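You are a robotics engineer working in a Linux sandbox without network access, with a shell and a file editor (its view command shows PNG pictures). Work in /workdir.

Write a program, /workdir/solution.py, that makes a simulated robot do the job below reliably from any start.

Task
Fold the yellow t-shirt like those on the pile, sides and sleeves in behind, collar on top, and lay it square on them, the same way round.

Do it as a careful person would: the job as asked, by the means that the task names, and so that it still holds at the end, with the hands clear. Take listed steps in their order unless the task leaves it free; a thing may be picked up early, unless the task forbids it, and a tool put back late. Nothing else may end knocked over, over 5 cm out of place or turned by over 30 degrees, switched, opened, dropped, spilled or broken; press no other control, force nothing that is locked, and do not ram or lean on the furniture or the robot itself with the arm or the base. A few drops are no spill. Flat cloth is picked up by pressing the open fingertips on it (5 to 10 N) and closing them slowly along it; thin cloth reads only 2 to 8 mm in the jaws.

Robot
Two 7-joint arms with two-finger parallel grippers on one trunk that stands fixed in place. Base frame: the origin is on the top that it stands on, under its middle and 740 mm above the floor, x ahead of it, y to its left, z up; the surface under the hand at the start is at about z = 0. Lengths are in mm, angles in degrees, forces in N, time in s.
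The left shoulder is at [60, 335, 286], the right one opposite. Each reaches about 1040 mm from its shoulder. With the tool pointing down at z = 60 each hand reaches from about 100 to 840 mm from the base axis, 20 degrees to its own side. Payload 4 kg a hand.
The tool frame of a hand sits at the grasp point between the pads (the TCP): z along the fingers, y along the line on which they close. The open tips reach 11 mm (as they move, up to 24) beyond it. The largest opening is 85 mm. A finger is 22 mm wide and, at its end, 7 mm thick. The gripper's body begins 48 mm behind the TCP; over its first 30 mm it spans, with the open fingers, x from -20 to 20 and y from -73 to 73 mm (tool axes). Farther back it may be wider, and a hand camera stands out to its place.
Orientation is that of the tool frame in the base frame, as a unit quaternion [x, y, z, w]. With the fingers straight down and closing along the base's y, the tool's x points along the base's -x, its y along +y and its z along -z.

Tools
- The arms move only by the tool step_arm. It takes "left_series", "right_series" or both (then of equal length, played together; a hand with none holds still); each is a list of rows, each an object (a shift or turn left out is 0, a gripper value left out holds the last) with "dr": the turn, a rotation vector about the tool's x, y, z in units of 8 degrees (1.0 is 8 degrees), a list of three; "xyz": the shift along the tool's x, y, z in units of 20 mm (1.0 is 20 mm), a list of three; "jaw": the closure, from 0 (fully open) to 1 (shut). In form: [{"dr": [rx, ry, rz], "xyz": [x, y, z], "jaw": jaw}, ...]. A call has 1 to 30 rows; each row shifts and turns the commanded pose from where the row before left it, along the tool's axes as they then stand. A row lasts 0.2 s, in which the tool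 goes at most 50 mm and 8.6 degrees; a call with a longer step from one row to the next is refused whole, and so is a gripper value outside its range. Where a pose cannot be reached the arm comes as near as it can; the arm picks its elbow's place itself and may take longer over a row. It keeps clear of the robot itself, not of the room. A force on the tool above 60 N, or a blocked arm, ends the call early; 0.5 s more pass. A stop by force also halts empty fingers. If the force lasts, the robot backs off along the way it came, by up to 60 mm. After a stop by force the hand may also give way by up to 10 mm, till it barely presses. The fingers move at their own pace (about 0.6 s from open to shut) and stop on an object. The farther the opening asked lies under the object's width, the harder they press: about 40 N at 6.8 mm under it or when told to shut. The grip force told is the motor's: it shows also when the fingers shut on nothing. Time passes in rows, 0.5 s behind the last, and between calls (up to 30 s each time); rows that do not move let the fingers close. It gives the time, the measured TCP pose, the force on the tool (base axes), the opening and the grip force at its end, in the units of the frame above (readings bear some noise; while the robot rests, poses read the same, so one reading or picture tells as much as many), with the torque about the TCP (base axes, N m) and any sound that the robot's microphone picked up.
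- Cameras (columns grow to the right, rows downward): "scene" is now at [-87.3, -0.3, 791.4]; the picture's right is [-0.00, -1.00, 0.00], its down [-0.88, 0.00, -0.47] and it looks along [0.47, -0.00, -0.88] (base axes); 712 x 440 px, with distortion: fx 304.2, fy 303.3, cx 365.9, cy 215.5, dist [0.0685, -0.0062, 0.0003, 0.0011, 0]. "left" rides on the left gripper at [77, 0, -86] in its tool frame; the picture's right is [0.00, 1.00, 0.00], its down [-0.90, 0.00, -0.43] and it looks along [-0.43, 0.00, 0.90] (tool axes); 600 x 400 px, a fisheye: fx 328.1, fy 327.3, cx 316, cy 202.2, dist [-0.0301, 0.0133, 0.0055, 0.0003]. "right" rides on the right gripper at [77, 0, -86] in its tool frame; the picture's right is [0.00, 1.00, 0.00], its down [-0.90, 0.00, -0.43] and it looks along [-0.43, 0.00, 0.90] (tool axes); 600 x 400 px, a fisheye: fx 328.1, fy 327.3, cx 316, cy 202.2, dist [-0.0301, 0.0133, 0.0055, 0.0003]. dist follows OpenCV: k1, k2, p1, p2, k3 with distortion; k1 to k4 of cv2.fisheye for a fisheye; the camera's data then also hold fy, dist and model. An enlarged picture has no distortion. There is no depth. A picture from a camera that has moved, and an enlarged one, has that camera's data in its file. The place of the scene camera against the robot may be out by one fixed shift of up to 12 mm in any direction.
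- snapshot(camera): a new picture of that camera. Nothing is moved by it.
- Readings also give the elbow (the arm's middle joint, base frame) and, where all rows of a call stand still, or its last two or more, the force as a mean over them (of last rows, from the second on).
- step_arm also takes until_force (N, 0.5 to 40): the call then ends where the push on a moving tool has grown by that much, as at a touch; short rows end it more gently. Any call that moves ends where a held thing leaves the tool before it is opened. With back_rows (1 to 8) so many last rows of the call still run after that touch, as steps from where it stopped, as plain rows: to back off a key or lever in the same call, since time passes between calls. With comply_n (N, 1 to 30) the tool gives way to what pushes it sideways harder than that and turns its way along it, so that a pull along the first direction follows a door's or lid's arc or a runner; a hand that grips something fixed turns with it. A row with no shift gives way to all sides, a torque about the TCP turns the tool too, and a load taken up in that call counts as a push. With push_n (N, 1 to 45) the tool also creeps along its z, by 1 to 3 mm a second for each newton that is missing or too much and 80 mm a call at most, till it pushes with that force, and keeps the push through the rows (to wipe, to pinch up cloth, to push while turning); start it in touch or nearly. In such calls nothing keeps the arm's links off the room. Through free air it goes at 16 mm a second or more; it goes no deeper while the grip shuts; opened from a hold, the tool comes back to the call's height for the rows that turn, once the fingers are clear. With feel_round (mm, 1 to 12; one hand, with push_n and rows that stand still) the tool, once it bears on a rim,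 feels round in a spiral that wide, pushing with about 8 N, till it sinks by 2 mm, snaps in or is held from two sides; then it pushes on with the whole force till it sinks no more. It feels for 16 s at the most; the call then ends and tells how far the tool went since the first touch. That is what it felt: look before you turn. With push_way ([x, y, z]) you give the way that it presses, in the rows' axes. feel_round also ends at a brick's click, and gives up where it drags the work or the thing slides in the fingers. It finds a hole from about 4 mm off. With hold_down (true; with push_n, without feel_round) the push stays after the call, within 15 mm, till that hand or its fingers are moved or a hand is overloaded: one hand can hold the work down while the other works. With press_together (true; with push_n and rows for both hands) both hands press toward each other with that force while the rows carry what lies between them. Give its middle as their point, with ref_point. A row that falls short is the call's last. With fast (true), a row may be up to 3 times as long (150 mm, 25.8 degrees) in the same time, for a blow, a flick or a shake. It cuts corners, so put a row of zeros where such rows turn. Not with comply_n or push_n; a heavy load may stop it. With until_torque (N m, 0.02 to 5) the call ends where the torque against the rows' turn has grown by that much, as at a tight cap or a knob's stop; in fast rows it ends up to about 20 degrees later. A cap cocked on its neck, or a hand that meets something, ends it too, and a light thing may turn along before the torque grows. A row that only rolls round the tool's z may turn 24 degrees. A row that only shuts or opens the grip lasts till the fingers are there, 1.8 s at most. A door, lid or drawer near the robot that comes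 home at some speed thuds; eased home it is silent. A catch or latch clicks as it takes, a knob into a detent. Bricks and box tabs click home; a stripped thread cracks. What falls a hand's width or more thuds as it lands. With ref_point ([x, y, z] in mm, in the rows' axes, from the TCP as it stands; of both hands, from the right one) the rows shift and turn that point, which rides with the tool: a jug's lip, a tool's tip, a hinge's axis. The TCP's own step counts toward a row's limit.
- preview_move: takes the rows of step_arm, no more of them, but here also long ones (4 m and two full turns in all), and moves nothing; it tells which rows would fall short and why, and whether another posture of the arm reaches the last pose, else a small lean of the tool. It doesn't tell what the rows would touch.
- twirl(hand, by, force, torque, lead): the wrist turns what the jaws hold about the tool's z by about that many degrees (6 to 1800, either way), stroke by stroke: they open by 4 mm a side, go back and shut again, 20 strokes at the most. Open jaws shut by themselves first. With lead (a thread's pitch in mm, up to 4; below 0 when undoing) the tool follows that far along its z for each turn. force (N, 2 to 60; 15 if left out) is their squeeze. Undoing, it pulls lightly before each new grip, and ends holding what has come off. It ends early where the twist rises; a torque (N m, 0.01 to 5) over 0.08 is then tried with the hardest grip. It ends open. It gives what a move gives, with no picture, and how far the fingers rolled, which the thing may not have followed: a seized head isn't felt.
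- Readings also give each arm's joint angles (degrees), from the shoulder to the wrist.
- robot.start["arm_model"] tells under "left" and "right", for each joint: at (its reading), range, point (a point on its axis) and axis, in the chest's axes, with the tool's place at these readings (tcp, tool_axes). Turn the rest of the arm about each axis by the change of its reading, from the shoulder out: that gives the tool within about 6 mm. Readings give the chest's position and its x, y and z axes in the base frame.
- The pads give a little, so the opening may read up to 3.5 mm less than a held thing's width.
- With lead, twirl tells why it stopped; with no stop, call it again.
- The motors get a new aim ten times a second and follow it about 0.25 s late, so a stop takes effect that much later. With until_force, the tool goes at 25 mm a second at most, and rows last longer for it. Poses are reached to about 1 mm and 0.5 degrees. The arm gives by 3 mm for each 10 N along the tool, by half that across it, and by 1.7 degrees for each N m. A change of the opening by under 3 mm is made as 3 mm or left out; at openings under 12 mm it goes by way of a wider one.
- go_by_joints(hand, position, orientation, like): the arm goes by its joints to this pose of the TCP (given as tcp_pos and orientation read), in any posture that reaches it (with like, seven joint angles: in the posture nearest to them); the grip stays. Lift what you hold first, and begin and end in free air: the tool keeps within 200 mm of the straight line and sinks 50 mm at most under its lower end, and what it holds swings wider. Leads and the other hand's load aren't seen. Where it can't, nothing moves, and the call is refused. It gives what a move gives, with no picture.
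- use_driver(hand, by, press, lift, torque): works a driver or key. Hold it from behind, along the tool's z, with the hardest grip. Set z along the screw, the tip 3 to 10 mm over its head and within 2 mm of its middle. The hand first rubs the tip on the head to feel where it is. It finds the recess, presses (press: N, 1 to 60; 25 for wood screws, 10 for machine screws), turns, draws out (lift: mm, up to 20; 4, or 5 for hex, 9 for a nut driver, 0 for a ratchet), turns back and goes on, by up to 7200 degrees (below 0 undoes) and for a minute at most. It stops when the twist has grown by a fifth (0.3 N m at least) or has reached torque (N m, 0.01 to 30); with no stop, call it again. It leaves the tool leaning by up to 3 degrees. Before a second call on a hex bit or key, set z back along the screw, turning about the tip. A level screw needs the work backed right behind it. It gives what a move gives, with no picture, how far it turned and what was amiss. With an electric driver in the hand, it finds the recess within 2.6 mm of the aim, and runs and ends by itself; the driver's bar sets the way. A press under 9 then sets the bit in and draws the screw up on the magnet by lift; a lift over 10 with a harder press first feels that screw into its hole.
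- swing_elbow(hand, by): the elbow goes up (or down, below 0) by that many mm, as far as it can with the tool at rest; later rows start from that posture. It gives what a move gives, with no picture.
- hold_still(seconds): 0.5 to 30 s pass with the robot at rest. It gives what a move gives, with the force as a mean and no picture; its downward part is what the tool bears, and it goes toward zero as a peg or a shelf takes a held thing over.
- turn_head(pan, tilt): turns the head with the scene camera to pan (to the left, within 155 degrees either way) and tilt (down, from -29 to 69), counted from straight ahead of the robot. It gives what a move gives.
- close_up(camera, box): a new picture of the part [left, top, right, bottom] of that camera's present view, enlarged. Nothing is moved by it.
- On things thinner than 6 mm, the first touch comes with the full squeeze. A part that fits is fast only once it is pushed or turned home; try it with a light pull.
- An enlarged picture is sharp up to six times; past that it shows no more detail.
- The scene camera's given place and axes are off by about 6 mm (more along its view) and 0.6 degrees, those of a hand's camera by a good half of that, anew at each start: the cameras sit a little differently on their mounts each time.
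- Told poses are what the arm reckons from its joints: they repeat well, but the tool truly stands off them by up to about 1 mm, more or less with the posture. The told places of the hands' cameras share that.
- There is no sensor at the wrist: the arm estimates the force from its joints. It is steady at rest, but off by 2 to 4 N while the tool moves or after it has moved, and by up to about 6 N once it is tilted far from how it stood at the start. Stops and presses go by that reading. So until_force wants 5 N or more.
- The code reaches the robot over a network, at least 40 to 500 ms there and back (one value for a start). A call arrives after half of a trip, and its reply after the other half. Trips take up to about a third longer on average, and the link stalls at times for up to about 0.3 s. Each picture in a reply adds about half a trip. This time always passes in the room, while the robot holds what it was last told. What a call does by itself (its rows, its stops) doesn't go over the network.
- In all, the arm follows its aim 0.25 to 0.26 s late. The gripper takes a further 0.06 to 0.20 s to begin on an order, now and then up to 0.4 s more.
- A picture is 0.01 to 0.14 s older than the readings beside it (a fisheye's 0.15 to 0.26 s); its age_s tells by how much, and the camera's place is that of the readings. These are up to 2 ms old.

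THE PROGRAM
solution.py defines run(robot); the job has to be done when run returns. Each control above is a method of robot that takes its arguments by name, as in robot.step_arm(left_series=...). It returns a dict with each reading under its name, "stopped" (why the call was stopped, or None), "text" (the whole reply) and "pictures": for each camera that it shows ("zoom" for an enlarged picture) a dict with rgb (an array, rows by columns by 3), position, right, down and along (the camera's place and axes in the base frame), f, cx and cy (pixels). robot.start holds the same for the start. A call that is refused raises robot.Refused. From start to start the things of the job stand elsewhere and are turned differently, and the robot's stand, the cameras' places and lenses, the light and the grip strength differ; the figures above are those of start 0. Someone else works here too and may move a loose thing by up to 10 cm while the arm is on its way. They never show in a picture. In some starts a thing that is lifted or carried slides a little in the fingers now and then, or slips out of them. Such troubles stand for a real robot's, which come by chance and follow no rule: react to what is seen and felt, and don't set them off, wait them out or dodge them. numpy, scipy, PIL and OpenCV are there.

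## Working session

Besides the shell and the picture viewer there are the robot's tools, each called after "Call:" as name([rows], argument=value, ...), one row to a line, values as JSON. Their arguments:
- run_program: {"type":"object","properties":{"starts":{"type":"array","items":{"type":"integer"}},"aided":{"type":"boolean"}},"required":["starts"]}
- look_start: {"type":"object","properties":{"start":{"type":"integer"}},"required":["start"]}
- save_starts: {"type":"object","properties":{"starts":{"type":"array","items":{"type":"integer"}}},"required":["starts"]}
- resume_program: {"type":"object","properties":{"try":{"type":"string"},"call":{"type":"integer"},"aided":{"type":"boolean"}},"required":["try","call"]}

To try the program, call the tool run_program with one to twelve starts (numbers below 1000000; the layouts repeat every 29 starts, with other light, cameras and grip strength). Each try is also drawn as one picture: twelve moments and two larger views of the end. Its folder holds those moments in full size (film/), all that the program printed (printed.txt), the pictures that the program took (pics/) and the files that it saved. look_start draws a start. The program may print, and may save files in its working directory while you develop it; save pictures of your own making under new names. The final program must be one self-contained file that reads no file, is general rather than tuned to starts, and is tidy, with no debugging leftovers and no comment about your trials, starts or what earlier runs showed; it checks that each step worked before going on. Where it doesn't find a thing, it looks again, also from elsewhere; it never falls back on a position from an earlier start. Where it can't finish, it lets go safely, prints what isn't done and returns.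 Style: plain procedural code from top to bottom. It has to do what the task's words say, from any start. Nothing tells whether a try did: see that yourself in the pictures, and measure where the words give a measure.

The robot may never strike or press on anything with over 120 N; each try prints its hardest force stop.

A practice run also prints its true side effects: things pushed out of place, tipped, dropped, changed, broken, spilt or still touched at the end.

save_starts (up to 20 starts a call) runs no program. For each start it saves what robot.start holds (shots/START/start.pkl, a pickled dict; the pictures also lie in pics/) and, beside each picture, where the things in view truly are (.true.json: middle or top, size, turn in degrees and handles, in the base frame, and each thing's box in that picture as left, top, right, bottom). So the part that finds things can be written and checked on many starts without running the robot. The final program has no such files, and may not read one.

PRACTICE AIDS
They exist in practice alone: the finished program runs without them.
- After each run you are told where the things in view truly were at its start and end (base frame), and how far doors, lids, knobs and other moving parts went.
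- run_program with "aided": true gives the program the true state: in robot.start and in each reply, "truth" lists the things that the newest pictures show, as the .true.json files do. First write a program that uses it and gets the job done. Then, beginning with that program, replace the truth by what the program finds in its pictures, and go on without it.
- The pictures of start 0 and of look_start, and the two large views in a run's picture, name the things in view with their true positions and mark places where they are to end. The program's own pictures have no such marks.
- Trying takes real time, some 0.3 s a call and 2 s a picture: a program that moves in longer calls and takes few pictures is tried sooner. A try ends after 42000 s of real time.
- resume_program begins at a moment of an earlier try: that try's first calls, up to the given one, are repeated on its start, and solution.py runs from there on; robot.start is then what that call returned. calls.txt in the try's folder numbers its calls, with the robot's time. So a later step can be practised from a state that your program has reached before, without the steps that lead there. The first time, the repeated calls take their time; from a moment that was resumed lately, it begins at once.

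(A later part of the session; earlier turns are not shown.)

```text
     T {'own_corners': [[502.0, 269.0, 361.0], [511.0, 114.0, 161.0], [486.0, -179.0, 345.0], [465.0, 143.0, 81.0]], 'neck': [479.0, -91.0, 169.0], 'lies_open': 0.2, 'top_z': 384.0}
  off left [22.1  0.3] stopped in row 5 (left hand): the force on the tool changed by as much as was asked; the commanded pose now lies on the row's line, as far along as the tool got [480. 306. 380. -90.   0.   0.]
  off right [24.3  0.3] stopped in row 5 (left hand): the force on the tool changed by as much as was asked; the commanded pose now lies on the row's line, as far along as the tool got [ 480. -226.  380.   90.    0.    0.]
[taut] t=64.3 real=1837 stop=stopped in row 5 (left hand): the force on the tool changed 
     left [479, 284, 381, -90, 0, 0] err [0.0, 0.0, 0.0] F [0.5, -3.8, -1.8] gap 5.9 8.1 elb [169, 342, 692] J [-4, 15, -13, 75, 4, 90, 81]
     right [480, -202, 381, 90, 0, 0] err [0.0, 0.0, 0.0] F [-1.5, 1.1, -0.1] gap 5.3 5.7 elb [173, -267, 686] J [32, 18, 23, 73, -7, 91, 80]
     T {'own_corners': [[501.0, 305.0, 360.0], [499.0, 99.0, 199.0], [487.0, -215.0, 345.0], [472.0, 143.0, 107.0]], 'neck': [473.0, -90.0, 196.0], 'lies_open': 0.15, 'top_z': 385.0}
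D 480.59999999999997
[laid] t=69.2 real=2015 stop=
     left [190, 280, 45, -90, -22, 12] err [-2.0, -0.5, 1.6] F [2.6, -3.0, -2.7] gap 5.9 8.0 elb [282, 263, 637] J [18, 34, -8, 140, 10, 33, 54]
     right [190, -200, 45, 90, -10, -12] err [0.4, -1.3, -1.0] F [0.3, 2.2, 2.0] gap 5.3 6.8 elb [168, -144, 648] J [61, 30, 20, 140, -17, 27, 63]
     T {'own_corners': [[201.0, 303.0, 24.0], [333.0, 95.0, 9.0], [196.0, -222.0, 13.0], [409.0, 153.0, 17.0]], 'neck': [326.0, -86.0, 2.0], 'lies_open': 0.52, 'top_z': 47.0}
[clear] t=73.5 real=2059 stop=
     left [400, 290, 260, -90, 0, 0] err [0.2, -0.3, 0.8] F [-2.0, -1.3, -2.0] gap 50.4 0.0 elb [122, 335, 702] J [0, 9, -7, 106, 1, 66, 82]
     right [400, -400, 260, 90, 0, 0] err [0.7, -1.9, 0.1] F [-1.7, 1.9, 0.8] gap 49.9 0.0 elb [135, -293, 698] J [32, 11, 52, 108, -9, 66, 114]
     T {'own_corners': [[175.0, 299.0, 13.0], [334.0, 84.0, 9.0], [193.0, -227.0, 4.0], [404.0, 149.0, 17.0]], 'neck': [338.0, -97.0, 2.0], 'lies_open': 0.57, 'top_z': 27.0}

start 4: the program ran to its end; ended at 78 s after 25 calls; force stops 0; side effects: none; picture: runs/007_start4/film.png
truly, at the start (base frame, mm): yellow t-shirt middle [191.0, -75.0, 26.0], its own corners (two of the hem, then the upper outer ends) [[172.0, -71.0, 1.0], [214.0, -123.0, 1.0], [241.0, -156.0, 5.0], [115.0, -12.0, 1.0]], the middle of its top edge [207.0, -189.0, 1.0], 24% lying open; folded red t-shirt middle [295.0, -431.0, 31.0], turned 91.0 degrees; folded teal t-shirt middle [285.0, -435.0, 10.0], turned 89.0 degrees
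truly, at the end (base frame, mm): yellow t-shirt middle [210.0, 12.0, 9.0], its own corners (two of the hem, then the upper outer ends) [[172.0, 236.0, 8.0], [250.0, 180.0, 2.0], [336.0, -105.0, 2.0], [350.0, 23.0, 9.0]], the middle of its top edge [195.0, -177.0, 2.0], 46% lying open; folded red t-shirt middle [295.0, -431.0, 31.0], turned 91.0 degrees; folded teal t-shirt middle [285.0, -435.0, 10.0], turned 89.0 degrees
ifted] t=65.0 real=2096 stop=
     left [480, 228, 380, -90, 0, 0] err [-0.1, 1.0, 1.2] F [-0.4, -1.5, -1.1] gap 7.2 19.0 elb [183, 333, 688] J [1, 17, -18, 73, 5, 90, 72]
     right [480, -148, 380, -90, 0, 0] err [-0.8, -0.4, 0.1] F [-0.2, -1.2, -2.4] gap 4.0 9.6 elb [168, -144, 648] J [62, 30, 71, 70, -28, 98, -88]
     T {'own_corners': [[487.0, 255.0, 356.0], [482.0, 233.0, 283.0], [480.0, -106.0, 184.0], [468.0, 1.0, 131.0]], 'neck': [466.0, -130.0, 344.0], 'lies_open': 0.21, 'top_z': 385.0}
  off left [17.1  0.6] stopped in row 6 (left hand): the force on the tool changed by as much as was asked; the commanded pose now lies on the row's line, as far along as the tool got [480. 288. 380. -90.   0.   0.]
  off right [16.8  0.5] stopped in row 6 (left hand): the force on the tool changed by as much as was asked; the commanded pose now lies on the row's line, as far along as the tool got [ 480. -208.  380.  -90.    0.    0.]
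[taut] t=68.0 real=2152 stop=stopped in row 6 (left hand): the force on the tool changed 
     left [480, 271, 381, -90, 0, -1] err [0.0, 0.0, 0.0] F [-0.2, -5.4, 0.7] gap 7.2 19.3 elb [172, 344, 691] J [-4, 16, -16, 75, 4, 90, 78]
     right [479, -191, 380, -90, 0, 0] err [0.0, 0.0, 0.0] F [-0.5, 2.4, -2.1] gap 4.0 9.4 elb [168, -161, 656] J [60, 28, 72, 74, -27, 97, -83]
     T {'own_corners': [[487.0, 296.0, 355.0], [501.0, 225.0, 267.0], [472.0, -92.0, 202.0], [451.0, 24.0, 175.0]], 'neck': [470.0, -158.0, 344.0], 'lies_open': 0.2, 'top_z': 387.0}
D 456.2
[laid] t=73.0 real=2237 stop=
     left [190, 268, 45, -90, -22, 10] err [2.0, 2.3, 1.6] F [-0.2, -9.0, -0.2] gap 7.2 19.4 elb [286, 278, 637] J [14, 34, -13, 139, 12, 33, 52]
     right [190, -188, 45, -90, -10, -10] err [2.4, 0.1, 0.3] F [2.0, 2.8, -0.2] gap 4.0 9.6 elb [72, -42, 592] J [89, 42, 62, 141, -50, 45, -76]
     T {'own_corners': [[190.0, 301.0, 25.0], [262.0, 225.0, 2.0], [331.0, -83.0, 2.0], [351.0, 38.0, 9.0]], 'neck': [191.0, -157.0, 10.0], 'lies_open': 0.39, 'top_z': 51.0}
[clear] t=77.4 real=2264 stop=
     left [400, 290, 260, -90, 0, 0] err [0.6, 2.7, 1.1] F [-0.7, -1.4, -1.1] gap 50.4 0.0 elb [119, 340, 702] J [-5, 8, -13, 107, 2, 65, 81]
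     right [400, -400, 260, -90, 0, 0] err [-0.2, -2.2, 1.3] F [-0.8, 0.0, -0.6] gap 50.4 0.1 elb [153, -244, 687] J [47, 17, 75, 108, -17, 68, -56]
     T {'own_corners': [[172.0, 236.0, 8.0], [250.0, 180.0, 2.0], [336.0, -105.0, 2.0], [350.0, 23.0, 9.0]], 'neck': [195.0, -177.0, 2.0], 'lies_open': 0.46, 'top_z': 37.0}

start 5: the program ran to its end; ended at 73 s after 25 calls; force stops 0; side effects: none; picture: runs/007_start5/film.png
truly, at the start (base frame, mm): yellow t-shirt middle [238.0, -9.0, 26.0], its own corners (two of the hem, then the upper outer ends) [[223.0, 3.0, 1.0], [236.0, -63.0, 1.0], [244.0, -104.0, 5.0], [200.0, 82.0, 1.0]], the middle of its top edge [199.0, -118.0, 1.0], 23% lying open; folded red t-shirt middle [345.0, -381.0, 31.0], turned 91.0 degrees; folded teal t-shirt middle [335.0, -385.0, 10.0], turned 89.0 degrees
truly, at the end (base frame, mm): yellow t-shirt middle [220.0, 92.0, 8.0], its own corners (two of the hem, then the upper outer ends) [[173.0, 345.0, 7.0], [379.0, 163.0, 12.0], [239.0, -135.0, 4.0], [371.0, 108.0, 9.0]], the middle of its top edge [180.0, -68.0, 2.0], 52% lying open; folded red t-shirt middle [345.0, -381.0, 31.0], turned 91.0 degrees; folded teal t-shirt middle [335.0, -385.0, 10.0], turned 89.0 degrees
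85174574
[lifted] t=60.1 real=1578 stop=
     left [480, 248, 380, -90, 0, 0] err [0.9, 1.0, 0.9] F [-0.5, -0.5, -1.6] gap 3.9 24.7 elb [177, 336, 690] J [0, 16, -16, 74, 4, 90, 75]
     right [480, -168, 380, 90, 0, 0] err [-0.8, -0.5, 0.4] F [1.0, -0.1, -1.9] gap 5.1 24.3 elb [200, -311, 682] J [10, 20, -17, 70, 6, 91, 64]
     T {'own_corners': [[479.0, 270.0, 366.0], [496.0, 103.0, 125.0], [522.0, -175.0, 249.0], [462.0, 34.0, 110.0]], 'neck': [468.0, -156.0, 282.0], 'lies_open': 0.21, 'top_z': 376.0}
  off left [14.2  0.6] stopped in row 6 (right hand): the force on the tool changed by as much as was asked; the commanded pose now lies on the row's line, as far along as the tool got [480. 308. 380. -90.   0.   0.]
  off right [14.9  0.7] stopped in row 6 (right hand): the force on the tool changed by as much as was asked; the commanded pose now lies on the row's line, as far along as the tool got [ 480. -228.  380.   90.    0.    0.]
[taut] t=63.1 real=1694 stop=stopped in row 6 (right hand): the force on the tool changed
     left [479, 294, 381, -90, 0, -1] err [0.0, 0.0, 0.0] F [0.7, -4.0, -0.6] gap 3.9 24.8 elb [168, 347, 692] J [-6, 15, -14, 76, 3, 89, 82]
     right [480, -213, 381, 90, 0, 1] err [0.0, 0.0, 0.0] F [0.0, 5.6, -1.9] gap 5.1 24.8 elb [185, -327, 688] J [4, 18, -16, 73, 4, 90, 71]
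     T {'own_corners': [[478.0, 315.0, 366.0], [515.0, 92.0, 176.0], [519.0, -193.0, 249.0], [465.0, 51.0, 174.0]], 'neck': [471.0, -169.0, 299.0], 'lies_open': 0.17, 'top_z': 376.0}
D 501.5
[laid] t=67.7 real=1881 stop=
     left [190, 291, 45, -90, -24, 10] err [1.8, 2.6, 0.7] F [0.0, -3.4, -0.6] gap 3.9 25.1 elb [291, 285, 635] J [12, 34, -9, 139, 11, 33, 58]
     right [190, -211, 45, 90, -12, -12] err [2.0, -0.9, 0.1] F [0.6, 5.1, 0.0] gap 5.1 24.9 elb [237, -212, 649] J [35, 30, -10, 140, 12, 27, 33]
     T {'own_corners': [[185.0, 316.0, 37.0], [357.0, 93.0, 13.0], [301.0, -200.0, 6.0], [355.0, 51.0, 8.0]], 'neck': [226.0, -171.0, 2.0], 'lies_open': 0.44, 'top_z': 43.0}
[clear] t=72.5 real=1957 stop=
     left [400, 290, 260, -90, 0, 0] err [0.9, 2.3, 0.4] F [-1.0, 0.1, -0.3] gap 50.1 0.0 elb [121, 338, 702] J [-2, 8, -10, 106, 2, 65, 81]
     right [400, -400, 260, 90, 0, 0] err [-1.0, -1.4, 2.3] F [0.0, -0.1, 0.8] gap 50.4 0.1 elb [120, -342, 702] J [-6, 8, 6, 106, 0, 66, 102]
     T {'own_corners': [[173.0, 345.0, 7.0], [379.0, 163.0, 12.0], [239.0, -135.0, 4.0], [371.0, 108.0, 9.0]], 'neck': [180.0, -68.0, 2.0], 'lies_open': 0.52, 'top_z': 34.0}

start 7: the program ran to its end; ended at 77 s after 25 calls; force stops 0; side effects: none; picture: runs/007_start7/film.png
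truly, at the start (base frame, mm): yellow t-shirt middle [305.0, 137.0, 26.0], its own corners (two of the hem, then the upper outer ends) [[287.0, 143.0, 1.0], [322.0, 86.0, 1.0], [344.0, 51.0, 5.0], [237.0, 209.0, 1.0]], the middle of its top edge [307.0, 22.0, 1.0], 24% lying open; folded red t-shirt middle [345.0, -281.0, 31.0], turned 91.0 degrees; folded teal t-shirt middle [335.0, -285.0, 10.0], turned 89.0 degrees
truly, at the end (base frame, mm): yellow t-shirt middle [237.0, 3.0, 7.0], its own corners (two of the hem, then the upper outer ends) [[165.0, 280.0, 6.0], [372.0, 85.0, 17.0], [247.0, -142.0, 13.0], [402.0, 57.0, 11.0]], the middle of its top edge [268.0, -157.0, 2.0], 51% lying open; folded red t-shirt middle [318.0, -299.0, 31.0], turned 111.0 degrees; folded teal t-shirt middle [310.0, -306.0, 10.0], turned 107.0 degrees
t=62.9 real=1736 stop=
     left [480, 237, 380, -90, 0, 0] err [-0.2, 0.4, 0.4] F [0.4, 0.4, -1.3] gap 4.5 7.2 elb [180, 334, 689] J [1, 17, -17, 74, 5, 90, 73]
     right [480, -157, 380, -90, 0, 0] err [-1.4, -0.3, 0.3] F [-0.8, -1.5, -1.7] gap 4.5 37.9 elb [165, -165, 658] J [60, 27, 65, 71, -24, 96, -90]
     T {'own_corners': [[480.0, 257.0, 363.0], [504.0, 123.0, 175.0], [496.0, -122.0, 287.0], [489.0, 30.0, 84.0]], 'neck': [470.0, -150.0, 260.0], 'lies_open': 0.23, 'top_z': 381.0}
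  off left [18.3  0.2] stopped in row 6 (left hand): the force on the tool changed by as much as was asked; the commanded pose now lies on the row's line, as far along as the tool got [480. 297. 380. -90.   0.   0.]
  off right [19.8  0.2] stopped in row 6 (left hand): the force on the tool changed by as much as was asked; the commanded pose now lies on the row's line, as far along as the tool got [ 480. -217.  380.  -90.    0.    0.]
[taut] t=65.8 real=1838 stop=stopped in row 6 (left hand): the force on the tool changed 
     left [481, 279, 380, -90, 0, 0] err [0.0, 0.0, 0.0] F [0.4, -1.6, -0.8] gap 4.0 5.3 elb [172, 343, 691] J [-4, 16, -15, 75, 4, 89, 79]
     right [480, -198, 380, -90, 0, 0] err [0.0, 0.0, 0.0] F [-1.9, 1.2, -1.9] gap 4.5 37.9 elb [166, -178, 664] J [58, 25, 67, 74, -23, 95, -85]
     T {'own_corners': [[481.0, 296.0, 358.0], [487.0, 80.0, 156.0], [489.0, -150.0, 291.0], [476.0, 50.0, 128.0]], 'neck': [466.0, -162.0, 263.0], 'lies_open': 0.17, 'top_z': 380.0}
D 470.5
[laid] t=70.9 real=2024 stop=
     left [190, 275, 45, -90, -22, 12] err [-1.5, -1.4, 1.0] F [2.6, -1.1, 0.6] gap 4.0 5.2 elb [285, 266, 635] J [17, 34, -11, 139, 12, 33, 51]
     right [190, -195, 45, -90, -6, -14] err [-1.4, -0.3, 0.8] F [-1.1, -0.4, 0.0] gap 4.5 38.2 elb [50, -48, 598] J [94, 41, 60, 141, -46, 40, -85]
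     T {'own_corners': [[181.0, 296.0, 28.0], [371.0, 83.0, 18.0], [245.0, -150.0, 14.0], [401.0, 56.0, 11.0]], 'neck': [267.0, -164.0, 2.0], 'lies_open': 0.47, 'top_z': 48.0}
[clear] t=76.0 real=2077 stop=
     left [400, 290, 260, -90, 0, 0] err [-0.4, -0.4, 0.3] F [-0.3, -0.2, -0.1] gap 50.5 0.1 elb [119, 338, 702] J [-2, 8, -10, 107, 2, 65, 82]
     right [400, -400, 260, -90, 0, 0] err [-0.3, -0.8, 0.9] F [-2.0, -1.3, -0.5] gap 50.5 0.1 elb [154, -247, 688] J [46, 16, 74, 108, -17, 69, -57]
     T {'own_corners': [[165.0, 280.0, 6.0], [372.0, 85.0, 17.0], [247.0, -142.0, 13.0], [402.0, 57.0, 11.0]], 'neck': [268.0, -157.0, 2.0], 'lies_open': 0.51, 'top_z': 34.0}

start 9: the program ran to its end; ended at 79 s after 25 calls; force stops 0; side effects: none; picture: runs/007_start9/film.png
truly, at the start (base frame, mm): yellow t-shirt middle [211.0, 107.0, 26.0], its own corners (two of the hem, then the upper outer ends) [[195.0, 117.0, 1.0], [217.0, 54.0, 1.0], [232.0, 15.0, 5.0], [160.0, 192.0, 1.0]], the middle of its top edge [190.0, -6.0, 1.0], 24% lying open; folded red t-shirt middle [295.0, -331.0, 31.0], turned 91.0 degrees; folded teal t-shirt middle [285.0, -335.0, 10.0], turned 89.0 degrees
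truly, at the end (base frame, mm): yellow t-shirt middle [362.0, 237.0, 12.0], its own corners (two of the hem, then the upper outer ends) [[260.0, 292.0, 29.0], [192.0, 253.0, 12.0], [525.0, 257.0, 8.0], [513.0, 322.0, 10.0]], the middle of its top edge [520.0, 185.0, 11.0], 35% lying open; folded red t-shirt middle [295.0, -331.0, 31.0], turned 91.0 degrees; folded teal t-shirt middle [285.0, -335.0, 10.0], turned 89.0 degrees
, [275.0, 70.0, 1.0]], 'neck': [355.0, -11.0, 25.0], 'lies_open': 0.26, 'top_z': 152.0}
D0 348.07878000519366
[lifted] t=64.8 real=1973 stop=
     left [480, 209, 380, 90, 0, 0] err [0.0, 0.8, 0.5] F [-0.8, -1.0, -0.5] gap 7.0 14.2 elb [167, 218, 677] J [49, 21, 52, 74, -16, 93, -90]
     right [480, -129, 380, -90, 0, 0] err [0.0, 0.4, -0.4] F [-0.3, 1.4, 2.1] gap 4.8 3.7 elb [170, -145, 647] J [62, 30, 67, 68, -28, 98, -92]
     T {'own_corners': [[477.0, 242.0, 248.0], [474.0, 189.0, 341.0], [511.0, -100.0, 192.0], [483.0, -82.0, 162.0]], 'neck': [472.0, -115.0, 343.0], 'lies_open': 0.21, 'top_z': 394.0}
  off left [1.9 0. ] stopped in row 7 (right hand): the held thing left the tool; the commanded pose is now the measured one [480. 269. 380.  90.   0.   0.]
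  off right [2.6 0.2] stopped in row 7 (right hand): the held thing left the tool; the commanded pose is now the measured one [ 480. -189.  380.  -90.    0.    0.]
[taut] t=67.7 real=2055 stop=stopped in row 7 (right hand): the held thing left the tool;
     left [481, 268, 381, 90, 0, 0] err [0.0, 0.0, 0.0] F [-0.1, -0.6, -2.0] gap 7.0 14.6 elb [168, 235, 681] J [45, 19, 54, 76, -16, 92, -83]
     right [480, -186, 380, -90, 0, 0] err [0.0, 0.0, 0.0] F [2.3, -0.5, 1.5] gap 0.0 27.7 elb [166, -171, 661] J [59, 26, 68, 73, -24, 96, -86]
     T {'own_corners': [[469.0, 348.0, 299.0], [477.0, 249.0, 342.0], [468.0, 507.0, 216.0], [452.0, 521.0, 239.0]], 'neck': [485.0, 405.0, 68.0], 'lies_open': 0.2, 'top_z': 388.0}
D 447.9
[laid] t=73.1 real=2161 stop=
     left [190, 264, 45, 90, -18, 16] err [0.7, -1.2, 0.0] F [1.0, -0.6, -0.4] gap 7.0 14.1 elb [175, 82, 606] J [67, 40, 46, 141, -33, 39, -81]
     right [190, -184, 45, -90, -8, -10] err [1.3, 0.0, -0.6] F [1.6, -0.9, -0.1] gap 0.0 28.1 elb [74, -59, 607] J [89, 39, 57, 141, -49, 40, -81]
     T {'own_corners': [[259.0, 291.0, 29.0], [187.0, 255.0, 6.0], [525.0, 257.0, 8.0], [513.0, 322.0, 10.0]], 'neck': [520.0, 185.0, 11.0], 'lies_open': 0.34, 'top_z': 49.0}
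[clear] t=78.0 real=2198 stop=
     left [400, 290, 260, 90, 0, 0] err [-1.1, -0.9, 0.3] F [-0.6, 0.1, -1.2] gap 50.6 0.1 elb [115, 243, 694] J [63, 13, 69, 109, -13, 67, -80]
     right [400, -400, 260, -90, 0, 0] err [-0.3, 0.5, 0.1] F [2.0, 0.2, -0.6] gap 50.6 0.0 elb [151, -247, 688] J [47, 16, 74, 108, -17, 68, -57]
     T {'own_corners': [[260.0, 292.0, 29.0], [192.0, 253.0, 12.0], [525.0, 257.0, 8.0], [513.0, 322.0, 10.0]], 'neck': [520.0, 185.0, 11.0], 'lies_open': 0.35, 'top_z': 43.0}

start 12: the program ran to its end; ended at 73 s after 25 calls; force stops 0; side effects: none; picture: runs/007_start12/film.png
truly, at the start (base frame, mm): yellow t-shirt middle [207.0, 59.0, 26.0], its own corners (two of the hem, then the upper outer ends) [[188.0, 59.0, 1.0], [239.0, 16.0, 1.0], [271.0, -11.0, 5.0], [121.0, 107.0, 1.0]], the middle of its top edge [245.0, -50.0, 1.0], 24% lying open; folded red t-shirt middle [295.0, -331.0, 31.0], turned 91.0 degrees; folded teal t-shirt middle [285.0, -335.0, 10.0], turned 89.0 degrees
truly, at the end (base frame, mm): yellow t-shirt middle [250.0, 89.0, 8.0], its own corners (two of the hem, then the upper outer ends) [[170.0, 315.0, 2.0], [301.0, 120.0, 1.0], [93.0, -47.0, 2.0], [476.0, 144.0, 9.0]], the middle of its top edge [330.0, -74.0, 2.0], 65% lying open; folded red t-shirt middle [294.0, -336.0, 31.0], turned 96.0 degrees; folded teal t-shirt middle [285.0, -336.0, 10.0], turned 89.0 degrees
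884605
[lifted] t=60.8 real=1902 stop=
     left [480, 250, 380, 90, 0, 0] err [0.5, 0.3, 1.1] F [-1.1, -0.3, -1.3] gap 4.4 9.6 elb [166, 234, 682] J [45, 19, 52, 76, -15, 92, -86]
     right [480, -170, 380, 90, 0, 0] err [-1.0, -0.1, 0.0] F [-0.8, 1.5, 0.1] gap 4.8 32.9 elb [172, -241, 682] J [41, 19, 31, 71, -10, 92, 78]
     T {'own_corners': [[479.0, 248.0, 359.0], [458.0, 91.0, 168.0], [480.0, -200.0, 359.0], [514.0, 124.0, 46.0]], 'neck': [483.0, -106.0, 161.0], 'lies_open': 0.2, 'top_z': 383.0}
  off left [6.3 0.3] stopped in row 6 (left hand): the force on the tool changed by as much as was asked; the commanded pose now lies on the row's line, as far along as the tool got [480. 310. 380.  90.   0.   0.]
  off right [6.4 0.4] stopped in row 6 (left hand): the force on the tool changed by as much as was asked; the commanded pose now lies on the row's line, as far along as the tool got [ 480. -230.  380.   90.    0.    0.]
[taut] t=64.0 real=1999 stop=stopped in row 6 (left hand): the force on the tool changed 
     left [480, 304, 381, 90, 0, 0] err [0.0, 0.0, 0.0] F [-2.0, -3.4, -1.1] gap 4.4 10.0 elb [170, 251, 684] J [39, 18, 52, 77, -15, 91, -79]
     right [479, -223, 381, 90, 0, 0] err [0.0, 0.0, 0.0] F [-1.3, 4.7, -0.2] gap 4.8 33.2 elb [166, -262, 687] J [35, 17, 31, 75, -9, 91, 84]
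     T {'own_corners': [[479.0, 302.0, 359.0], [461.0, 88.0, 228.0], [479.0, -253.0, 360.0], [489.0, 130.0, 86.0]], 'neck': [473.0, -106.0, 181.0], 'lies_open': 0.13, 'top_z': 382.0}
D 520.9
[laid] t=68.5 real=2106 stop=
     left [190, 300, 45, 90, -26, 6] err [-0.7, 1.9, 1.7] F [0.2, -4.5, -2.0] gap 4.4 9.3 elb [263, 156, 610] J [42, 39, 41, 141, -31, 40, -63]
     right [190, -220, 45, 90, -12, -14] err [1.3, -1.4, 0.3] F [0.8, 5.8, 0.3] gap 4.4 32.4 elb [165, -128, 640] J [64, 32, 28, 140, -21, 30, 72]
     T {'own_corners': [[179.0, 302.0, 28.0], [292.0, 85.0, 1.0], [188.0, -255.0, 34.0], [457.0, 135.0, 9.0]], 'neck': [362.0, -106.0, 2.0], 'lies_open': 0.62, 'top_z': 47.0}
[clear] t=73.1 real=2140 stop=
     left [400, 290, 260, 90, 0, 0] err [-0.1, 2.9, 1.0] F [-3.1, 0.7, -0.1] gap 49.5 0.1 elb [115, 258, 697] J [58, 12, 63, 108, -11, 67, -82]
     right [400, -400, 260, 90, 0, 0] err [0.3, -1.3, -0.6] F [-0.3, -0.4, 0.0] gap 50.4 0.0 elb [140, -280, 696] J [37, 12, 59, 108, -11, 67, 116]
     T {'own_corners': [[170.0, 315.0, 2.0], [301.0, 120.0, 1.0], [93.0, -47.0, 2.0], [476.0, 144.0, 9.0]], 'neck': [330.0, -74.0, 2.0], 'lies_open': 0.65, 'top_z': 42.0}

start 15: the program ran to its end; ended at 72 s after 25 calls; force stops 0; side effects: none; picture: runs/007_start15/film.png
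truly, at the start (base frame, mm): yellow t-shirt middle [355.0, -18.0, 26.0], its own corners (two of the hem, then the upper outer ends) [[341.0, -5.0, 1.0], [349.0, -72.0, 1.0], [355.0, -113.0, 5.0], [324.0, 75.0, 1.0]], the middle of its top edge [309.0, -124.0, 1.0], 24% lying open; folded red t-shirt middle [345.0, -381.0, 31.0], turned 91.0 degrees; folded teal t-shirt middle [335.0, -385.0, 10.0], turned 89.0 degrees
truly, at the end (base frame, mm): yellow t-shirt middle [375.0, -171.0, 11.0], its own corners (two of the hem, then the upper outer ends) [[603.0, -99.0, -5.0], [553.0, -203.0, 15.0], [356.0, -254.0, 1.0], [441.0, -248.0, 1.0]], the middle of its top edge [195.0, -215.0, 2.0], 39% lying open; folded red t-shirt middle [345.0, -381.0, 31.0], turned 91.0 degrees; folded teal t-shirt middle [335.0, -385.0, 10.0], turned 89.0 degrees
ifted] t=59.1 real=1582 stop=
     left [480, 244, 380, -90, 0, 0] err [-0.2, 0.4, 0.8] F [-0.6, -2.2, 1.5] gap 5.0 4.4 elb [179, 337, 689] J [-1, 17, -17, 74, 5, 90, 74]
     right [480, -164, 380, 90, 0, 0] err [-0.5, -0.9, 1.5] F [1.5, 0.9, -0.5] gap 3.6 37.0 elb [202, -310, 681] J [10, 20, -17, 69, 6, 92, 63]
     T {'own_corners': [[480.0, 264.0, 373.0], [485.0, 150.0, 109.0], [522.0, -171.0, 180.0], [471.0, 2.0, 137.0]], 'neck': [478.0, -158.0, 336.0], 'lies_open': 0.2, 'top_z': 381.0}
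  off left [11.3  0.3] stopped in row 6 (right hand): the force on the tool changed by as much as was asked; the commanded pose now lies on the row's line, as far along as the tool got [480. 304. 380. -90.   0.   0.]
  off right [11.4  0.2] stopped in row 6 (right hand): the force on the tool changed by as much as was asked; the commanded pose now lies on the row's line, as far along as the tool got [ 480. -224.  380.   90.    0.    0.]
[taut] t=62.2 real=1708 stop=stopped in row 6 (right hand): the force on the tool changed
     left [479, 293, 381, -90, 0, 0] err [0.0, 0.0, 0.0] F [-1.3, 0.1, 0.9] gap 0.0 30.2 elb [169, 348, 692] J [-7, 15, -16, 75, 4, 90, 81]
     right [479, -213, 381, 90, 0, 0] err [0.0, 0.0, 0.0] F [1.7, -0.7, -2.6] gap 3.6 37.2 elb [186, -325, 687] J [5, 18, -16, 72, 5, 91, 70]
     T {'own_corners': [[452.0, -115.0, 2.0], [479.0, -366.0, 57.0], [520.0, -256.0, 193.0], [453.0, -311.0, 133.0]], 'neck': [468.0, -208.0, 340.0], 'lies_open': 0.13, 'top_z': 378.0}
D 499.9
[laid] t=67.3 real=1935 stop=
     left [190, 290, 45, -90, -24, 10] err [0.3, 0.6, 0.4] F [-0.5, -0.4, -0.3] gap 0.0 29.4 elb [293, 288, 633] J [12, 34, -11, 139, 12, 34, 57]
     right [190, -210, 45, 90, -12, -12] err [1.8, 0.0, -1.4] F [0.1, -0.9, -0.5] gap 3.6 36.6 elb [240, -211, 647] J [35, 31, -11, 139, 13, 28, 32]
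     T {'own_corners': [[603.0, -99.0, -4.0], [553.0, -203.0, 15.0], [356.0, -254.0, 1.0], [441.0, -248.0, 1.0]], 'neck': [196.0, -212.0, 2.0], 'lies_open': 0.37, 'top_z': 43.0}
[clear] t=71.8 real=2024 stop=
     left [400, 290, 260, -90, 0, 0] err [1.4, -0.1, -0.1] F [-2.2, 1.3, -1.1] gap 50.4 0.0 elb [121, 339, 702] J [-3, 8, -12, 107, 2, 65, 81]
     right [400, -400, 260, 90, 0, 0] err [0.9, 0.1, 0.1] F [0.6, 1.6, -0.3] gap 50.4 0.0 elb [122, -342, 702] J [-6, 8, 7, 106, -1, 65, 103]
     T {'own_corners': [[603.0, -99.0, -5.0], [553.0, -203.0, 15.0], [356.0, -254.0, 1.0], [441.0, -248.0, 1.0]], 'neck': [195.0, -215.0, 2.0], 'lies_open': 0.39, 'top_z': 43.0}

start 18: the program ran to its end; ended at 70 s after 25 calls; force stops 0; side effects: none; picture: runs/007_start18/film.png
truly, at the start (base frame, mm): yellow t-shirt middle [189.0, 5.0, 26.0], its own corners (two of the hem, then the upper outer ends) [[173.0, 16.0, 1.0], [192.0, -48.0, 1.0], [205.0, -88.0, 5.0], [143.0, 93.0, 1.0]], the middle of its top edge [161.0, -106.0, 1.0], 24% lying open; folded red t-shirt middle [295.0, -431.0, 31.0], turned 91.0 degrees; folded teal t-shirt middle [285.0, -435.0, 10.0], turned 89.0 degrees
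truly, at the end (base frame, mm): yellow t-shirt middle [223.0, -49.0, 10.0], its own corners (two of the hem, then the upper outer ends) [[192.0, 179.0, 2.0], [311.0, 17.0, 11.0], [210.0, -233.0, 9.0], [380.0, 59.0, 10.0]], the middle of its top edge [309.0, -184.0, 2.0], 48% lying open; folded red t-shirt middle [295.0, -431.0, 31.0], turned 91.0 degrees; folded teal t-shirt middle [285.0, -435.0, 10.0], turned 89.0 degrees
26
[lifted] t=57.9 real=1550 stop=
     left [480, 234, 380, -90, 0, 0] err [0.3, 0.5, 1.3] F [-0.4, 0.1, -0.8] gap 6.4 6.1 elb [183, 334, 688] J [1, 17, -17, 73, 5, 91, 73]
     right [480, -154, 380, 90, 0, 0] err [-0.8, -0.1, 1.0] F [1.4, 0.5, 0.1] gap 7.2 9.5 elb [181, -249, 681] J [36, 20, 21, 69, -7, 92, 73]
     T {'own_corners': [[487.0, 258.0, 374.0], [520.0, 78.0, 160.0], [485.0, -160.0, 341.0], [475.0, 94.0, 71.0]], 'neck': [459.0, -125.0, 201.0], 'lies_open': 0.18, 'top_z': 389.0}
  off left [6.2 0.5] stopped in row 7 (left hand): the force on the tool changed by as much as was asked; the commanded pose now lies on the row's line, as far along as the tool got [480. 294. 380. -90.   0.   0.]
  off right [5.3 0.2] stopped in row 7 (left hand): the force on the tool changed by as much as was asked; the commanded pose now lies on the row's line, as far along as the tool got [ 480. -214.  380.   90.    0.    0.]
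[taut] t=61.2 real=1685 stop=stopped in row 7 (left hand): the force on the tool changed 
     left [480, 287, 381, -90, 0, 0] err [0.0, 0.0, 0.0] F [1.0, -4.0, -0.4] gap 6.4 5.8 elb [172, 347, 691] J [-6, 16, -15, 75, 4, 90, 81]
     right [479, -208, 381, 90, 0, 0] err [0.0, 0.0, 0.0] F [-0.2, 2.8, -1.8] gap 7.2 10.0 elb [172, -267, 687] J [32, 17, 24, 73, -7, 91, 81]
     T {'own_corners': [[487.0, 311.0, 374.0], [507.0, 79.0, 220.0], [485.0, -214.0, 341.0], [462.0, 99.0, 123.0]], 'neck': [470.0, -130.0, 225.0], 'lies_open': 0.16, 'top_z': 388.0}
D 489.79999999999995
[laid] t=65.6 real=1872 stop=
     left [190, 285, 45, -90, -24, 10] err [2.9, 4.1, -1.2] F [1.5, -6.6, 1.2] gap 6.4 7.3 elb [295, 288, 632] J [12, 35, -11, 139, 12, 33, 56]
     right [190, -205, 45, 90, -12, -12] err [3.3, 0.1, -0.5] F [1.8, 5.3, -0.7] gap 7.2 9.5 elb [179, -149, 647] J [58, 31, 19, 140, -17, 29, 65]
     T {'own_corners': [[196.0, 314.0, 38.0], [319.0, 77.0, 10.0], [199.0, -217.0, 10.0], [400.0, 101.0, 9.0]], 'neck': [296.0, -130.0, 3.0], 'lies_open': 0.46, 'top_z': 51.0}
[clear] t=69.9 real=1948 stop=
     left [400, 290, 260, -90, 0, 0] err [1.7, 3.9, -0.4] F [0.3, -0.9, 0.6] gap 49.6 0.0 elb [120, 341, 702] J [-5, 8, -12, 107, 2, 65, 82]
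     right [400, -400, 260, 90, 0, 0] err [0.8, -2.2, -0.4] F [0.3, -0.3, -0.3] gap 50.0 0.0 elb [134, -296, 699] J [30, 10, 50, 108, -9, 66, 113]
     T {'own_corners': [[192.0, 179.0, 2.0], [311.0, 17.0, 11.0], [210.0, -233.0, 9.0], [380.0, 59.0, 10.0]], 'neck': [309.0, -184.0, 2.0], 'lies_open': 0.48, 'top_z': 49.0}

start 22: the program ran to its end; ended at 74 s after 25 calls; force stops 0; side effects: none; picture: runs/007_start22/film.png
truly, at the start (base frame, mm): yellow t-shirt middle [273.0, 94.0, 26.0], its own corners (two of the hem, then the upper outer ends) [[258.0, 106.0, 1.0], [271.0, 40.0, 1.0], [279.0, -1.0, 5.0], [236.0, 185.0, 1.0]], the middle of its top edge [234.0, -15.0, 1.0], 24% lying open; folded red t-shirt middle [345.0, -281.0, 31.0], turned 91.0 degrees; folded teal t-shirt middle [335.0, -285.0, 10.0], turned 89.0 degrees
truly, at the end (base frame, mm): yellow t-shirt middle [223.0, 117.0, 10.0], its own corners (two of the hem, then the upper outer ends) [[195.0, 350.0, 7.0], [323.0, 148.0, 9.0], [119.0, -58.0, 12.0], [412.0, 185.0, 15.0]], the middle of its top edge [278.0, -32.0, 2.0], 50% lying open; folded red t-shirt middle [327.0, -299.0, 31.0], turned 117.0 degrees; folded teal t-shirt middle [330.0, -290.0, 10.0], turned 92.0 degrees
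89719
[lifted] t=60.0 real=1685 stop=
     left [480, 239, 380, -90, 0, 0] err [-0.1, 0.1, 0.7] F [-0.8, 0.0, -1.9] gap 6.7 7.8 elb [181, 335, 689] J [0, 17, -17, 74, 5, 90, 73]
     right [480, -159, 380, 90, 0, 0] err [0.4, -0.0, 1.1] F [-0.9, 0.6, -1.8] gap 4.8 40.3 elb [206, -315, 680] J [8, 21, -22, 69, 7, 92, 62]
     T {'own_corners': [[480.0, 279.0, 357.0], [507.0, 100.0, 162.0], [485.0, -155.0, 343.0], [468.0, 142.0, 83.0]], 'neck': [472.0, -92.0, 174.0], 'lies_open': 0.21, 'top_z': 384.0}
  off left [12.3  0.8] stopped in row 7 (right hand): the force on the tool changed by as much as was asked; the commanded pose now lies on the row's line, as far along as the tool got [480. 299. 380. -90.   0.   0.]
  off right [11.4  0.3] stopped in row 7 (right hand): the force on the tool changed by as much as was asked; the commanded pose now lies on the row's line, as far along as the tool got [ 480. -219.  380.   90.    0.    0.]
[taut] t=63.2 real=1815 stop=stopped in row 7 (right hand): the force on the tool changed
     left [480, 287, 381, -90, 0, -1] err [0.0, 0.0, 0.0] F [-0.8, -5.1, -1.7] gap 6.7 8.1 elb [171, 347, 691] J [-6, 16, -16, 75, 4, 90, 81]
     right [480, -208, 381, 90, 0, 0] err [0.0, 0.0, 0.0] F [-1.2, 5.9, -0.6] gap 4.8 40.8 elb [190, -331, 686] J [2, 18, -20, 72, 6, 90, 68]
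     T {'own_corners': [[478.0, 325.0, 358.0], [492.0, 91.0, 215.0], [488.0, -203.0, 345.0], [470.0, 135.0, 122.0]], 'neck': [480.0, -90.0, 211.0], 'lies_open': 0.13, 'top_z': 384.0}
D 489.4
[laid] t=68.1 real=2016 stop=
     left [190, 285, 45, -90, -24, 10] err [1.6, 2.4, -0.4] F [0.4, -5.2, -0.8] gap 6.7 7.5 elb [294, 284, 633] J [12, 35, -11, 139, 12, 34, 56]
     right [190, -205, 45, 90, -12, -12] err [2.6, -1.4, 0.3] F [-1.6, 6.9, -1.0] gap 4.8 40.7 elb [245, -219, 647] J [32, 31, -15, 139, 15, 29, 29]
     T {'own_corners': [[180.0, 327.0, 30.0], [314.0, 89.0, 6.0], [196.0, -206.0, 11.0], [399.0, 144.0, 16.0]], 'neck': [310.0, -90.0, 2.0], 'lies_open': 0.48, 'top_z': 47.0}
[clear] t=73.2 real=2080 stop=
     left [400, 290, 260, -90, 0, 0] err [0.7, 3.3, -0.3] F [-1.6, 0.4, -0.8] gap 50.4 0.0 elb [120, 339, 702] J [-4, 8, -12, 107, 3, 65, 81]
     right [400, -400, 260, 90, 0, 0] err [-0.5, -1.6, 1.1] F [-2.1, 0.6, -1.2] gap 49.9 0.0 elb [120, -348, 702] J [-12, 8, 0, 106, 1, 65, 102]
     T {'own_corners': [[195.0, 350.0, 7.0], [323.0, 148.0, 9.0], [119.0, -58.0, 12.0], [412.0, 185.0, 15.0]], 'neck': [278.0, -32.0, 2.0], 'lies_open': 0.5, 'top_z': 53.0}
```

```bash
cd /workdir; grep -H -E "^\[clear|off|^D|MISS" runs/007*/printed.txt | cut -c6-200; python3 mont.py 4 450 '007*:zoom:1,2,3'
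```

```text
007_start0/printed.txt:D0 420.38091024289565
007_start0/printed.txt:  off left [11.4  0.4] stopped in row 6 (left hand): the force on the tool changed by as much as was asked; the commanded pose now lies on the row's line, as far along as t
007_start0/printed.txt:  off right [10.6  0.2] stopped in row 6 (left hand): the force on the tool changed by as much as was asked; the commanded pose now lies on the row's line, as far along as 
007_start0/printed.txt:D 502.5
007_start0/printed.txt:[clear] t=66.6 real=1794 stop=
007_start1/printed.txt:D0 378.38659034890856
007_start1/printed.txt:  off left [17.7  0.1] stopped in row 7 (left hand): the force on the tool changed by as much as was asked; the commanded pose now lies on the row's line, as far along as t
007_start1/printed.txt:  off right [17.5  0.2] stopped in row 7 (left hand): the force on the tool changed by as much as was asked; the commanded pose now lies on the row's line, as far along as 
007_start1/printed.txt:D 447.2
007_start1/printed.txt:[clear] t=72.5 real=2055 stop=
007_start12/printed.txt:D0 429.3299520884605
007_start12/printed.txt:  off left [6.3 0.3] stopped in row 6 (left hand): the force on the tool changed by as much as was asked; the commanded pose now lies on the row's line, as far along as th
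007_start12/printed.txt:  off right [6.4 0.4] stopped in row 6 (left hand): the force on the tool changed by as much as was asked; the commanded pose now lies on the row's line, as far along as t
007_start12/printed.txt:D 520.9
007_start12/printed.txt:[clear] t=73.1 real=2140 stop=
007_start15/printed.txt:D0 418.4505991620527
007_start15/printed.txt:  off left [11.3  0.3] stopped in row 6 (right hand): the force on the tool changed by as much as was asked; the commanded pose now lies on the row's line, as far along as
007_start15/printed.txt:  off right [11.4  0.2] stopped in row 6 (right hand): the force on the tool changed by as much as was asked; the commanded pose now lies on the row's line, as far along a
007_start15/printed.txt:D 499.9
007_start15/printed.txt:[clear] t=71.8 real=2024 stop=
007_start18/printed.txt:D0 397.15023071080526
007_start18/printed.txt:  off left [6.2 0.5] stopped in row 7 (left hand): the force on the tool changed by as much as was asked; the commanded pose now lies on the row's line, as far along as th
007_start18/printed.txt:  off right [5.3 0.2] stopped in row 7 (left hand): the force on the tool changed by as much as was asked; the commanded pose now lies on the row's line, as far along as t
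007_start18/printed.txt:D 489.79999999999995
007_start18/printed.txt:[clear] t=69.9 real=1948 stop=
007_start2/printed.txt:D0 368.0669214415396
007_start2/printed.txt:  off left [2.  0.3] stopped in row 6 (right hand): the held thing left the tool; the commanded pose is now the measured one [480. 279. 380. -90.   0.   0.]
007_start2/printed.txt:  off right [1.1 0.2] stopped in row 6 (right hand): the held thing left the tool; the commanded pose is now the measured one [ 480. -199.  380.  -90.    0.    0.]
007_start2/printed.txt:D 474.3
007_start2/printed.txt:[clear] t=68.8 real=2066 stop=
007_start22/printed.txt:D0 408.9837736889719
007_start22/printed.txt:  off left [12.3  0.8] stopped in row 7 (right hand): the force on the tool changed by as much as was asked; the commanded pose now lies on the row's line, as far along as
007_start22/printed.txt:  off right [11.4  0.3] stopped in row 7 (right hand): the force on the tool changed by as much as was asked; the commanded pose now lies on the row's line, as far along a
007_start22/printed.txt:D 489.4
007_start22/printed.txt:[clear] t=73.2 real=2080 stop=
007_start3/printed.txt:D0 422.9593298148696
007_start3/printed.txt:  off left [22.1  0.3] stopped in row 5 (left hand): the force on the tool changed by as much as was asked; the commanded pose now lies on the row's line, as far along as t
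007_start3/printed.txt:  off right [24.3  0.3] stopped in row 5 (left hand): the force on the tool changed by as much as was asked; the commanded pose now lies on the row's line, as far along as 
007_start3/printed.txt:D 480.59999999999997
007_start3/printed.txt:[clear] t=73.5 real=2059 stop=
007_start4/printed.txt:D0 385.9961163275246
007_start4/printed.txt:  off left [17.1  0.6] stopped in row 6 (left hand): the force on the tool changed by as much as was asked; the commanded pose now lies on the row's line, as far along as t
007_start4/printed.txt:  off right [16.8  0.5] stopped in row 6 (left hand): the force on the tool changed by as much as was asked; the commanded pose now lies on the row's line, as far along as 
007_start4/printed.txt:D 456.2
007_start4/printed.txt:[clear] t=77.4 real=2264 stop=
007_start5/printed.txt:D0 426.47387285174574
007_start5/printed.txt:  off left [14.2  0.6] stopped in row 6 (right hand): the force on the tool changed by as much as was asked; the commanded pose now lies on the row's line, as far along as 
007_start5/printed.txt:  off right [14.9  0.7] stopped in row 6 (right hand): the force on the tool changed by as much as was asked; the commanded pose now lies on the row's line, as far along as
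007_start5/printed.txt:D 501.5
007_start5/printed.txt:[clear] t=72.5 real=1957 stop=
007_start7/printed.txt:D0 404.489384505086
007_start7/printed.txt:  off left [18.3  0.2] stopped in row 6 (left hand): the force on the tool changed by as much as was asked; the commanded pose now lies on the row's line, as far along as t
007_start7/printed.txt:  off right [19.8  0.2] stopped in row 6 (left hand): the force on the tool changed by as much as was asked; the commanded pose now lies on the row's line, as far along as 
007_start7/printed.txt:D 470.5
007_start7/printed.txt:[clear] t=76.0 real=2077 stop=
007_start9/printed.txt:D0 348.07878000519366
007_start9/printed.txt:  off left [1.9 0. ] stopped in row 7 (right hand): the held thing left the tool; the commanded pose is now the measured one [480. 269. 380.  90.   0.   0.]
007_start9/printed.txt:  off right [2.6 0.2] stopped in row 7 (right hand): the held thing left the tool; the commanded pose is now the measured one [ 480. -189.  380.  -90.    0.    0.]
007_start9/printed.txt:D 447.9
007_start9/printed.txt:[clear] t=78.0 real=2198 stop=
36
```

```bash
cd /workdir; python3 mont.py 4 460 '007*:zoom:3'; grep -E "^\[" runs/007_start0/printed.txt | cut -c1-60
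```

```text
12
[home] t=16.5 real=42 stop=
[pressed] t=20.2 real=82 stop=
[pinched] t=22.8 real=225 stop=
[hang] t=26.6 real=407 stop=
[trailed] t=30.5 real=568 stop=
[pressed] t=33.9 real=719 stop=
[pinched] t=36.9 real=844 stop=
[hang] t=41.8 real=1017 stop=
[trailed] t=45.8 real=1132 stop=
[pressed] t=49.5 real=1255 stop=
[pinched] t=52.4 real=1373 stop=
[lifted] t=54.6 real=1457 stop=
[taut] t=57.6 real=1568 stop=stopped in row 6 (left hand): t
[laid] t=62.0 real=1735 stop=
[clear] t=66.6 real=1794 stop=
```

View /workdir/v/a.jpg

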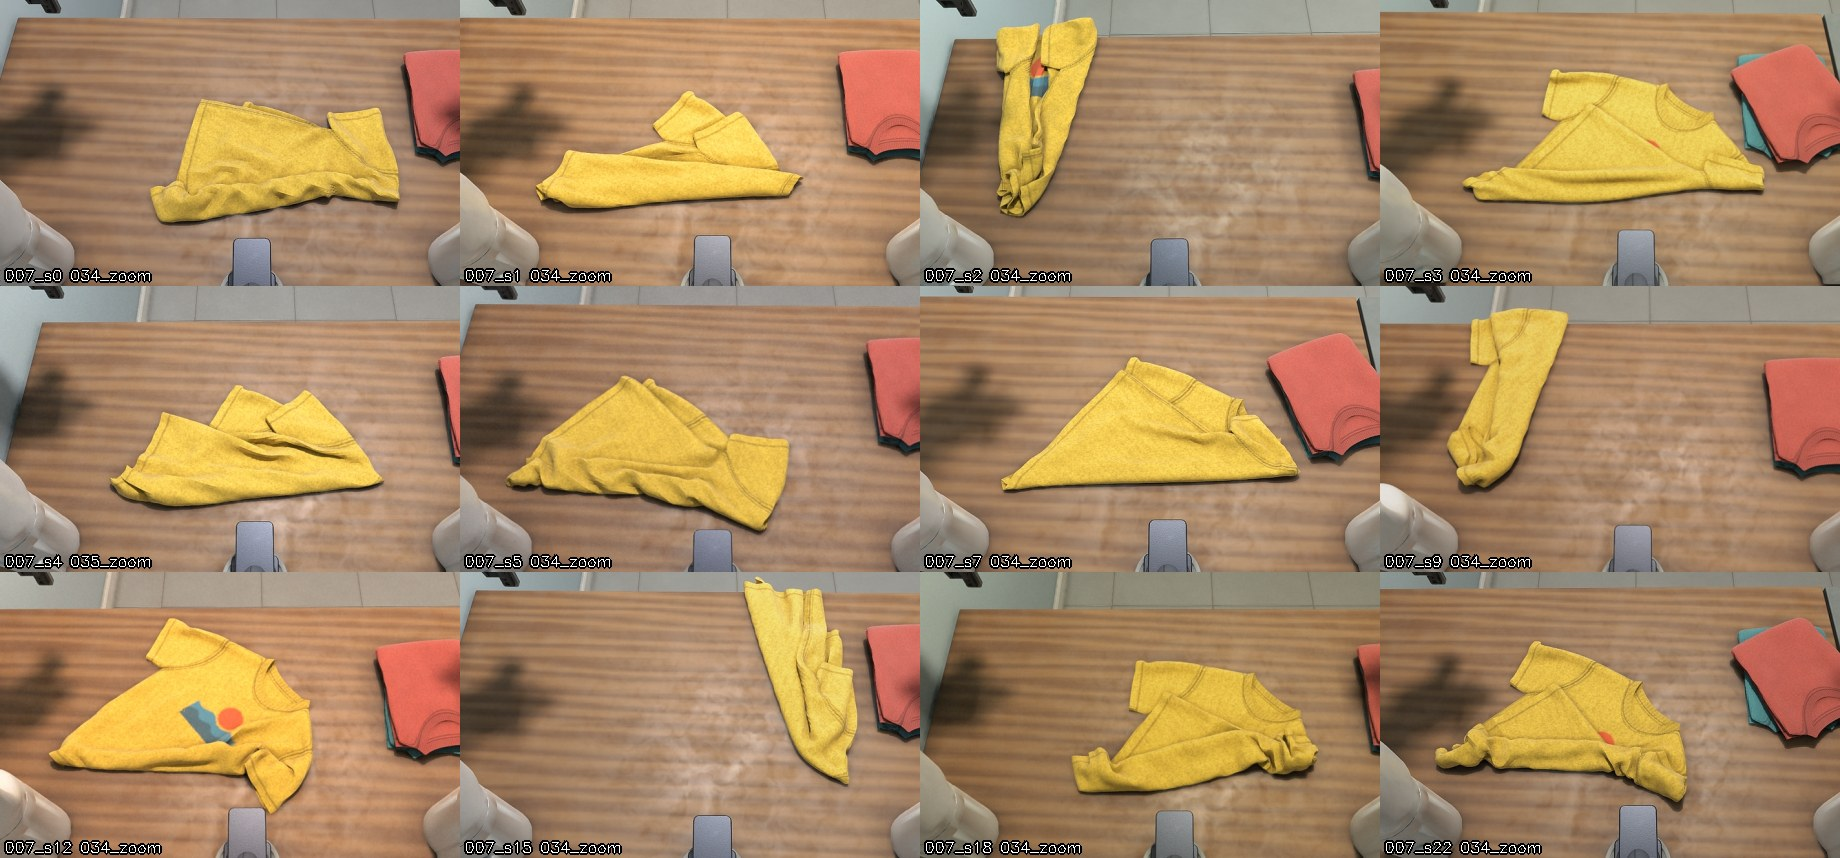

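```bash
cd /workdir; python3 mont.py 4 460 '007*[01234]:zoom:1,2' '007*[59]:zoom:1,2'; grep -A2 -E "^\[pressed" runs/007_start[0129]/printed.txt | grep -E ", 2[0-9], " | cut -c6-130
```

```text
20
007_start0/printed.txt-     right [337, -137, 20, -77, 0, 0] err [-0.6, 0.3, 1.7] F [0.2, -0.2, 7.0] gap 55.6 1.7 elb [233, -
007_start0/printed.txt-     left [284, 0, 20, -67, 0, 0] err [-0.1, 0.1, 1.2] F [-1.0, -0.6, 4.7] gap 55.6 0.8 elb [250, 141,
007_start0/printed.txt-     right [350, -340, 140, -77, 0, 25] err [-0.2, -0.9, 0.1] F [0.1, -0.6, -0.9] gap 5.2 5.3 elb [248
007_start0/printed.txt-     right [350, -93, 20, 87, 0, 0] err [-0.1, -0.3, 2.5] F [-0.1, 0.4, 4.1] gap 55.6 0.9 elb [241, -1
007_start1/printed.txt-     right [278, -77, 20, -53, 0, 0] err [-0.4, 0.3, 1.4] F [-0.2, 0.5, 4.9] gap 55.5 1.2 elb [175, -1
007_start1/printed.txt-     left [290, -41, 20, -80, 0, 0] err [0.6, -0.5, 2.9] F [-1.5, 2.2, 6.8] gap 56.2 2.3 elb [258, 127
007_start1/printed.txt-     right [350, -340, 140, -53, 0, 25] err [0.4, -0.1, 1.3] F [-0.1, 0.6, -1.4] gap 5.2 3.2 elb [258,
007_start1/printed.txt-     right [385, -48, 20, -80, 0, 0] err [0.1, 0.1, 0.9] F [0.3, 0.6, 3.5] gap 55.9 0.9 elb [149, 0, 5
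007_start2/printed.txt-     right [274, -143, 20, -48, 0, 0] err [-0.3, -0.2, 1.8] F [-1.1, -0.6, 7.4] gap 56.0 2.1 elb [209,
007_start2/printed.txt-     left [295, -34, 20, -70, 0, 0] err [0.3, -0.8, 3.1] F [-2.1, 0.1, 6.7] gap 56.0 2.2 elb [258, 130
007_start2/printed.txt-     right [350, -340, 140, -48, 0, 25] err [-0.1, -0.5, 0.6] F [-1.5, 2.1, -0.8] gap 5.1 6.3 elb [257
007_start2/printed.txt-     right [387, -37, 20, -77, 0, 0] err [0.2, -0.9, 1.0] F [-1.2, 1.3, 4.5] gap 56.0 1.0 elb [154, -6
007_start9/printed.txt-     right [218, -16, 20, -85, 0, 0] err [-0.4, -0.1, 0.4] F [2.1, -0.9, 1.3] gap 55.0 0.1 elb [92, -6
007_start9/printed.txt-     left [337, -54, 20, 67, 0, 0] err [1.0, -0.3, 3.3] F [-1.7, 0.6, 6.6] gap 56.0 2.3 elb [176, 52, 
007_start9/printed.txt-     right [350, -340, 140, -85, 0, 25] err [-1.0, 0.2, 1.0] F [0.4, 1.8, 0.2] gap 4.5 7.5 elb [261, -
007_start9/printed.txt-     right [367, -18, 20, -77, 0, 0] err [-0.1, 0.2, 1.6] F [-0.9, 0.2, 4.3] gap 55.0 0.9 elb [149, -2
```

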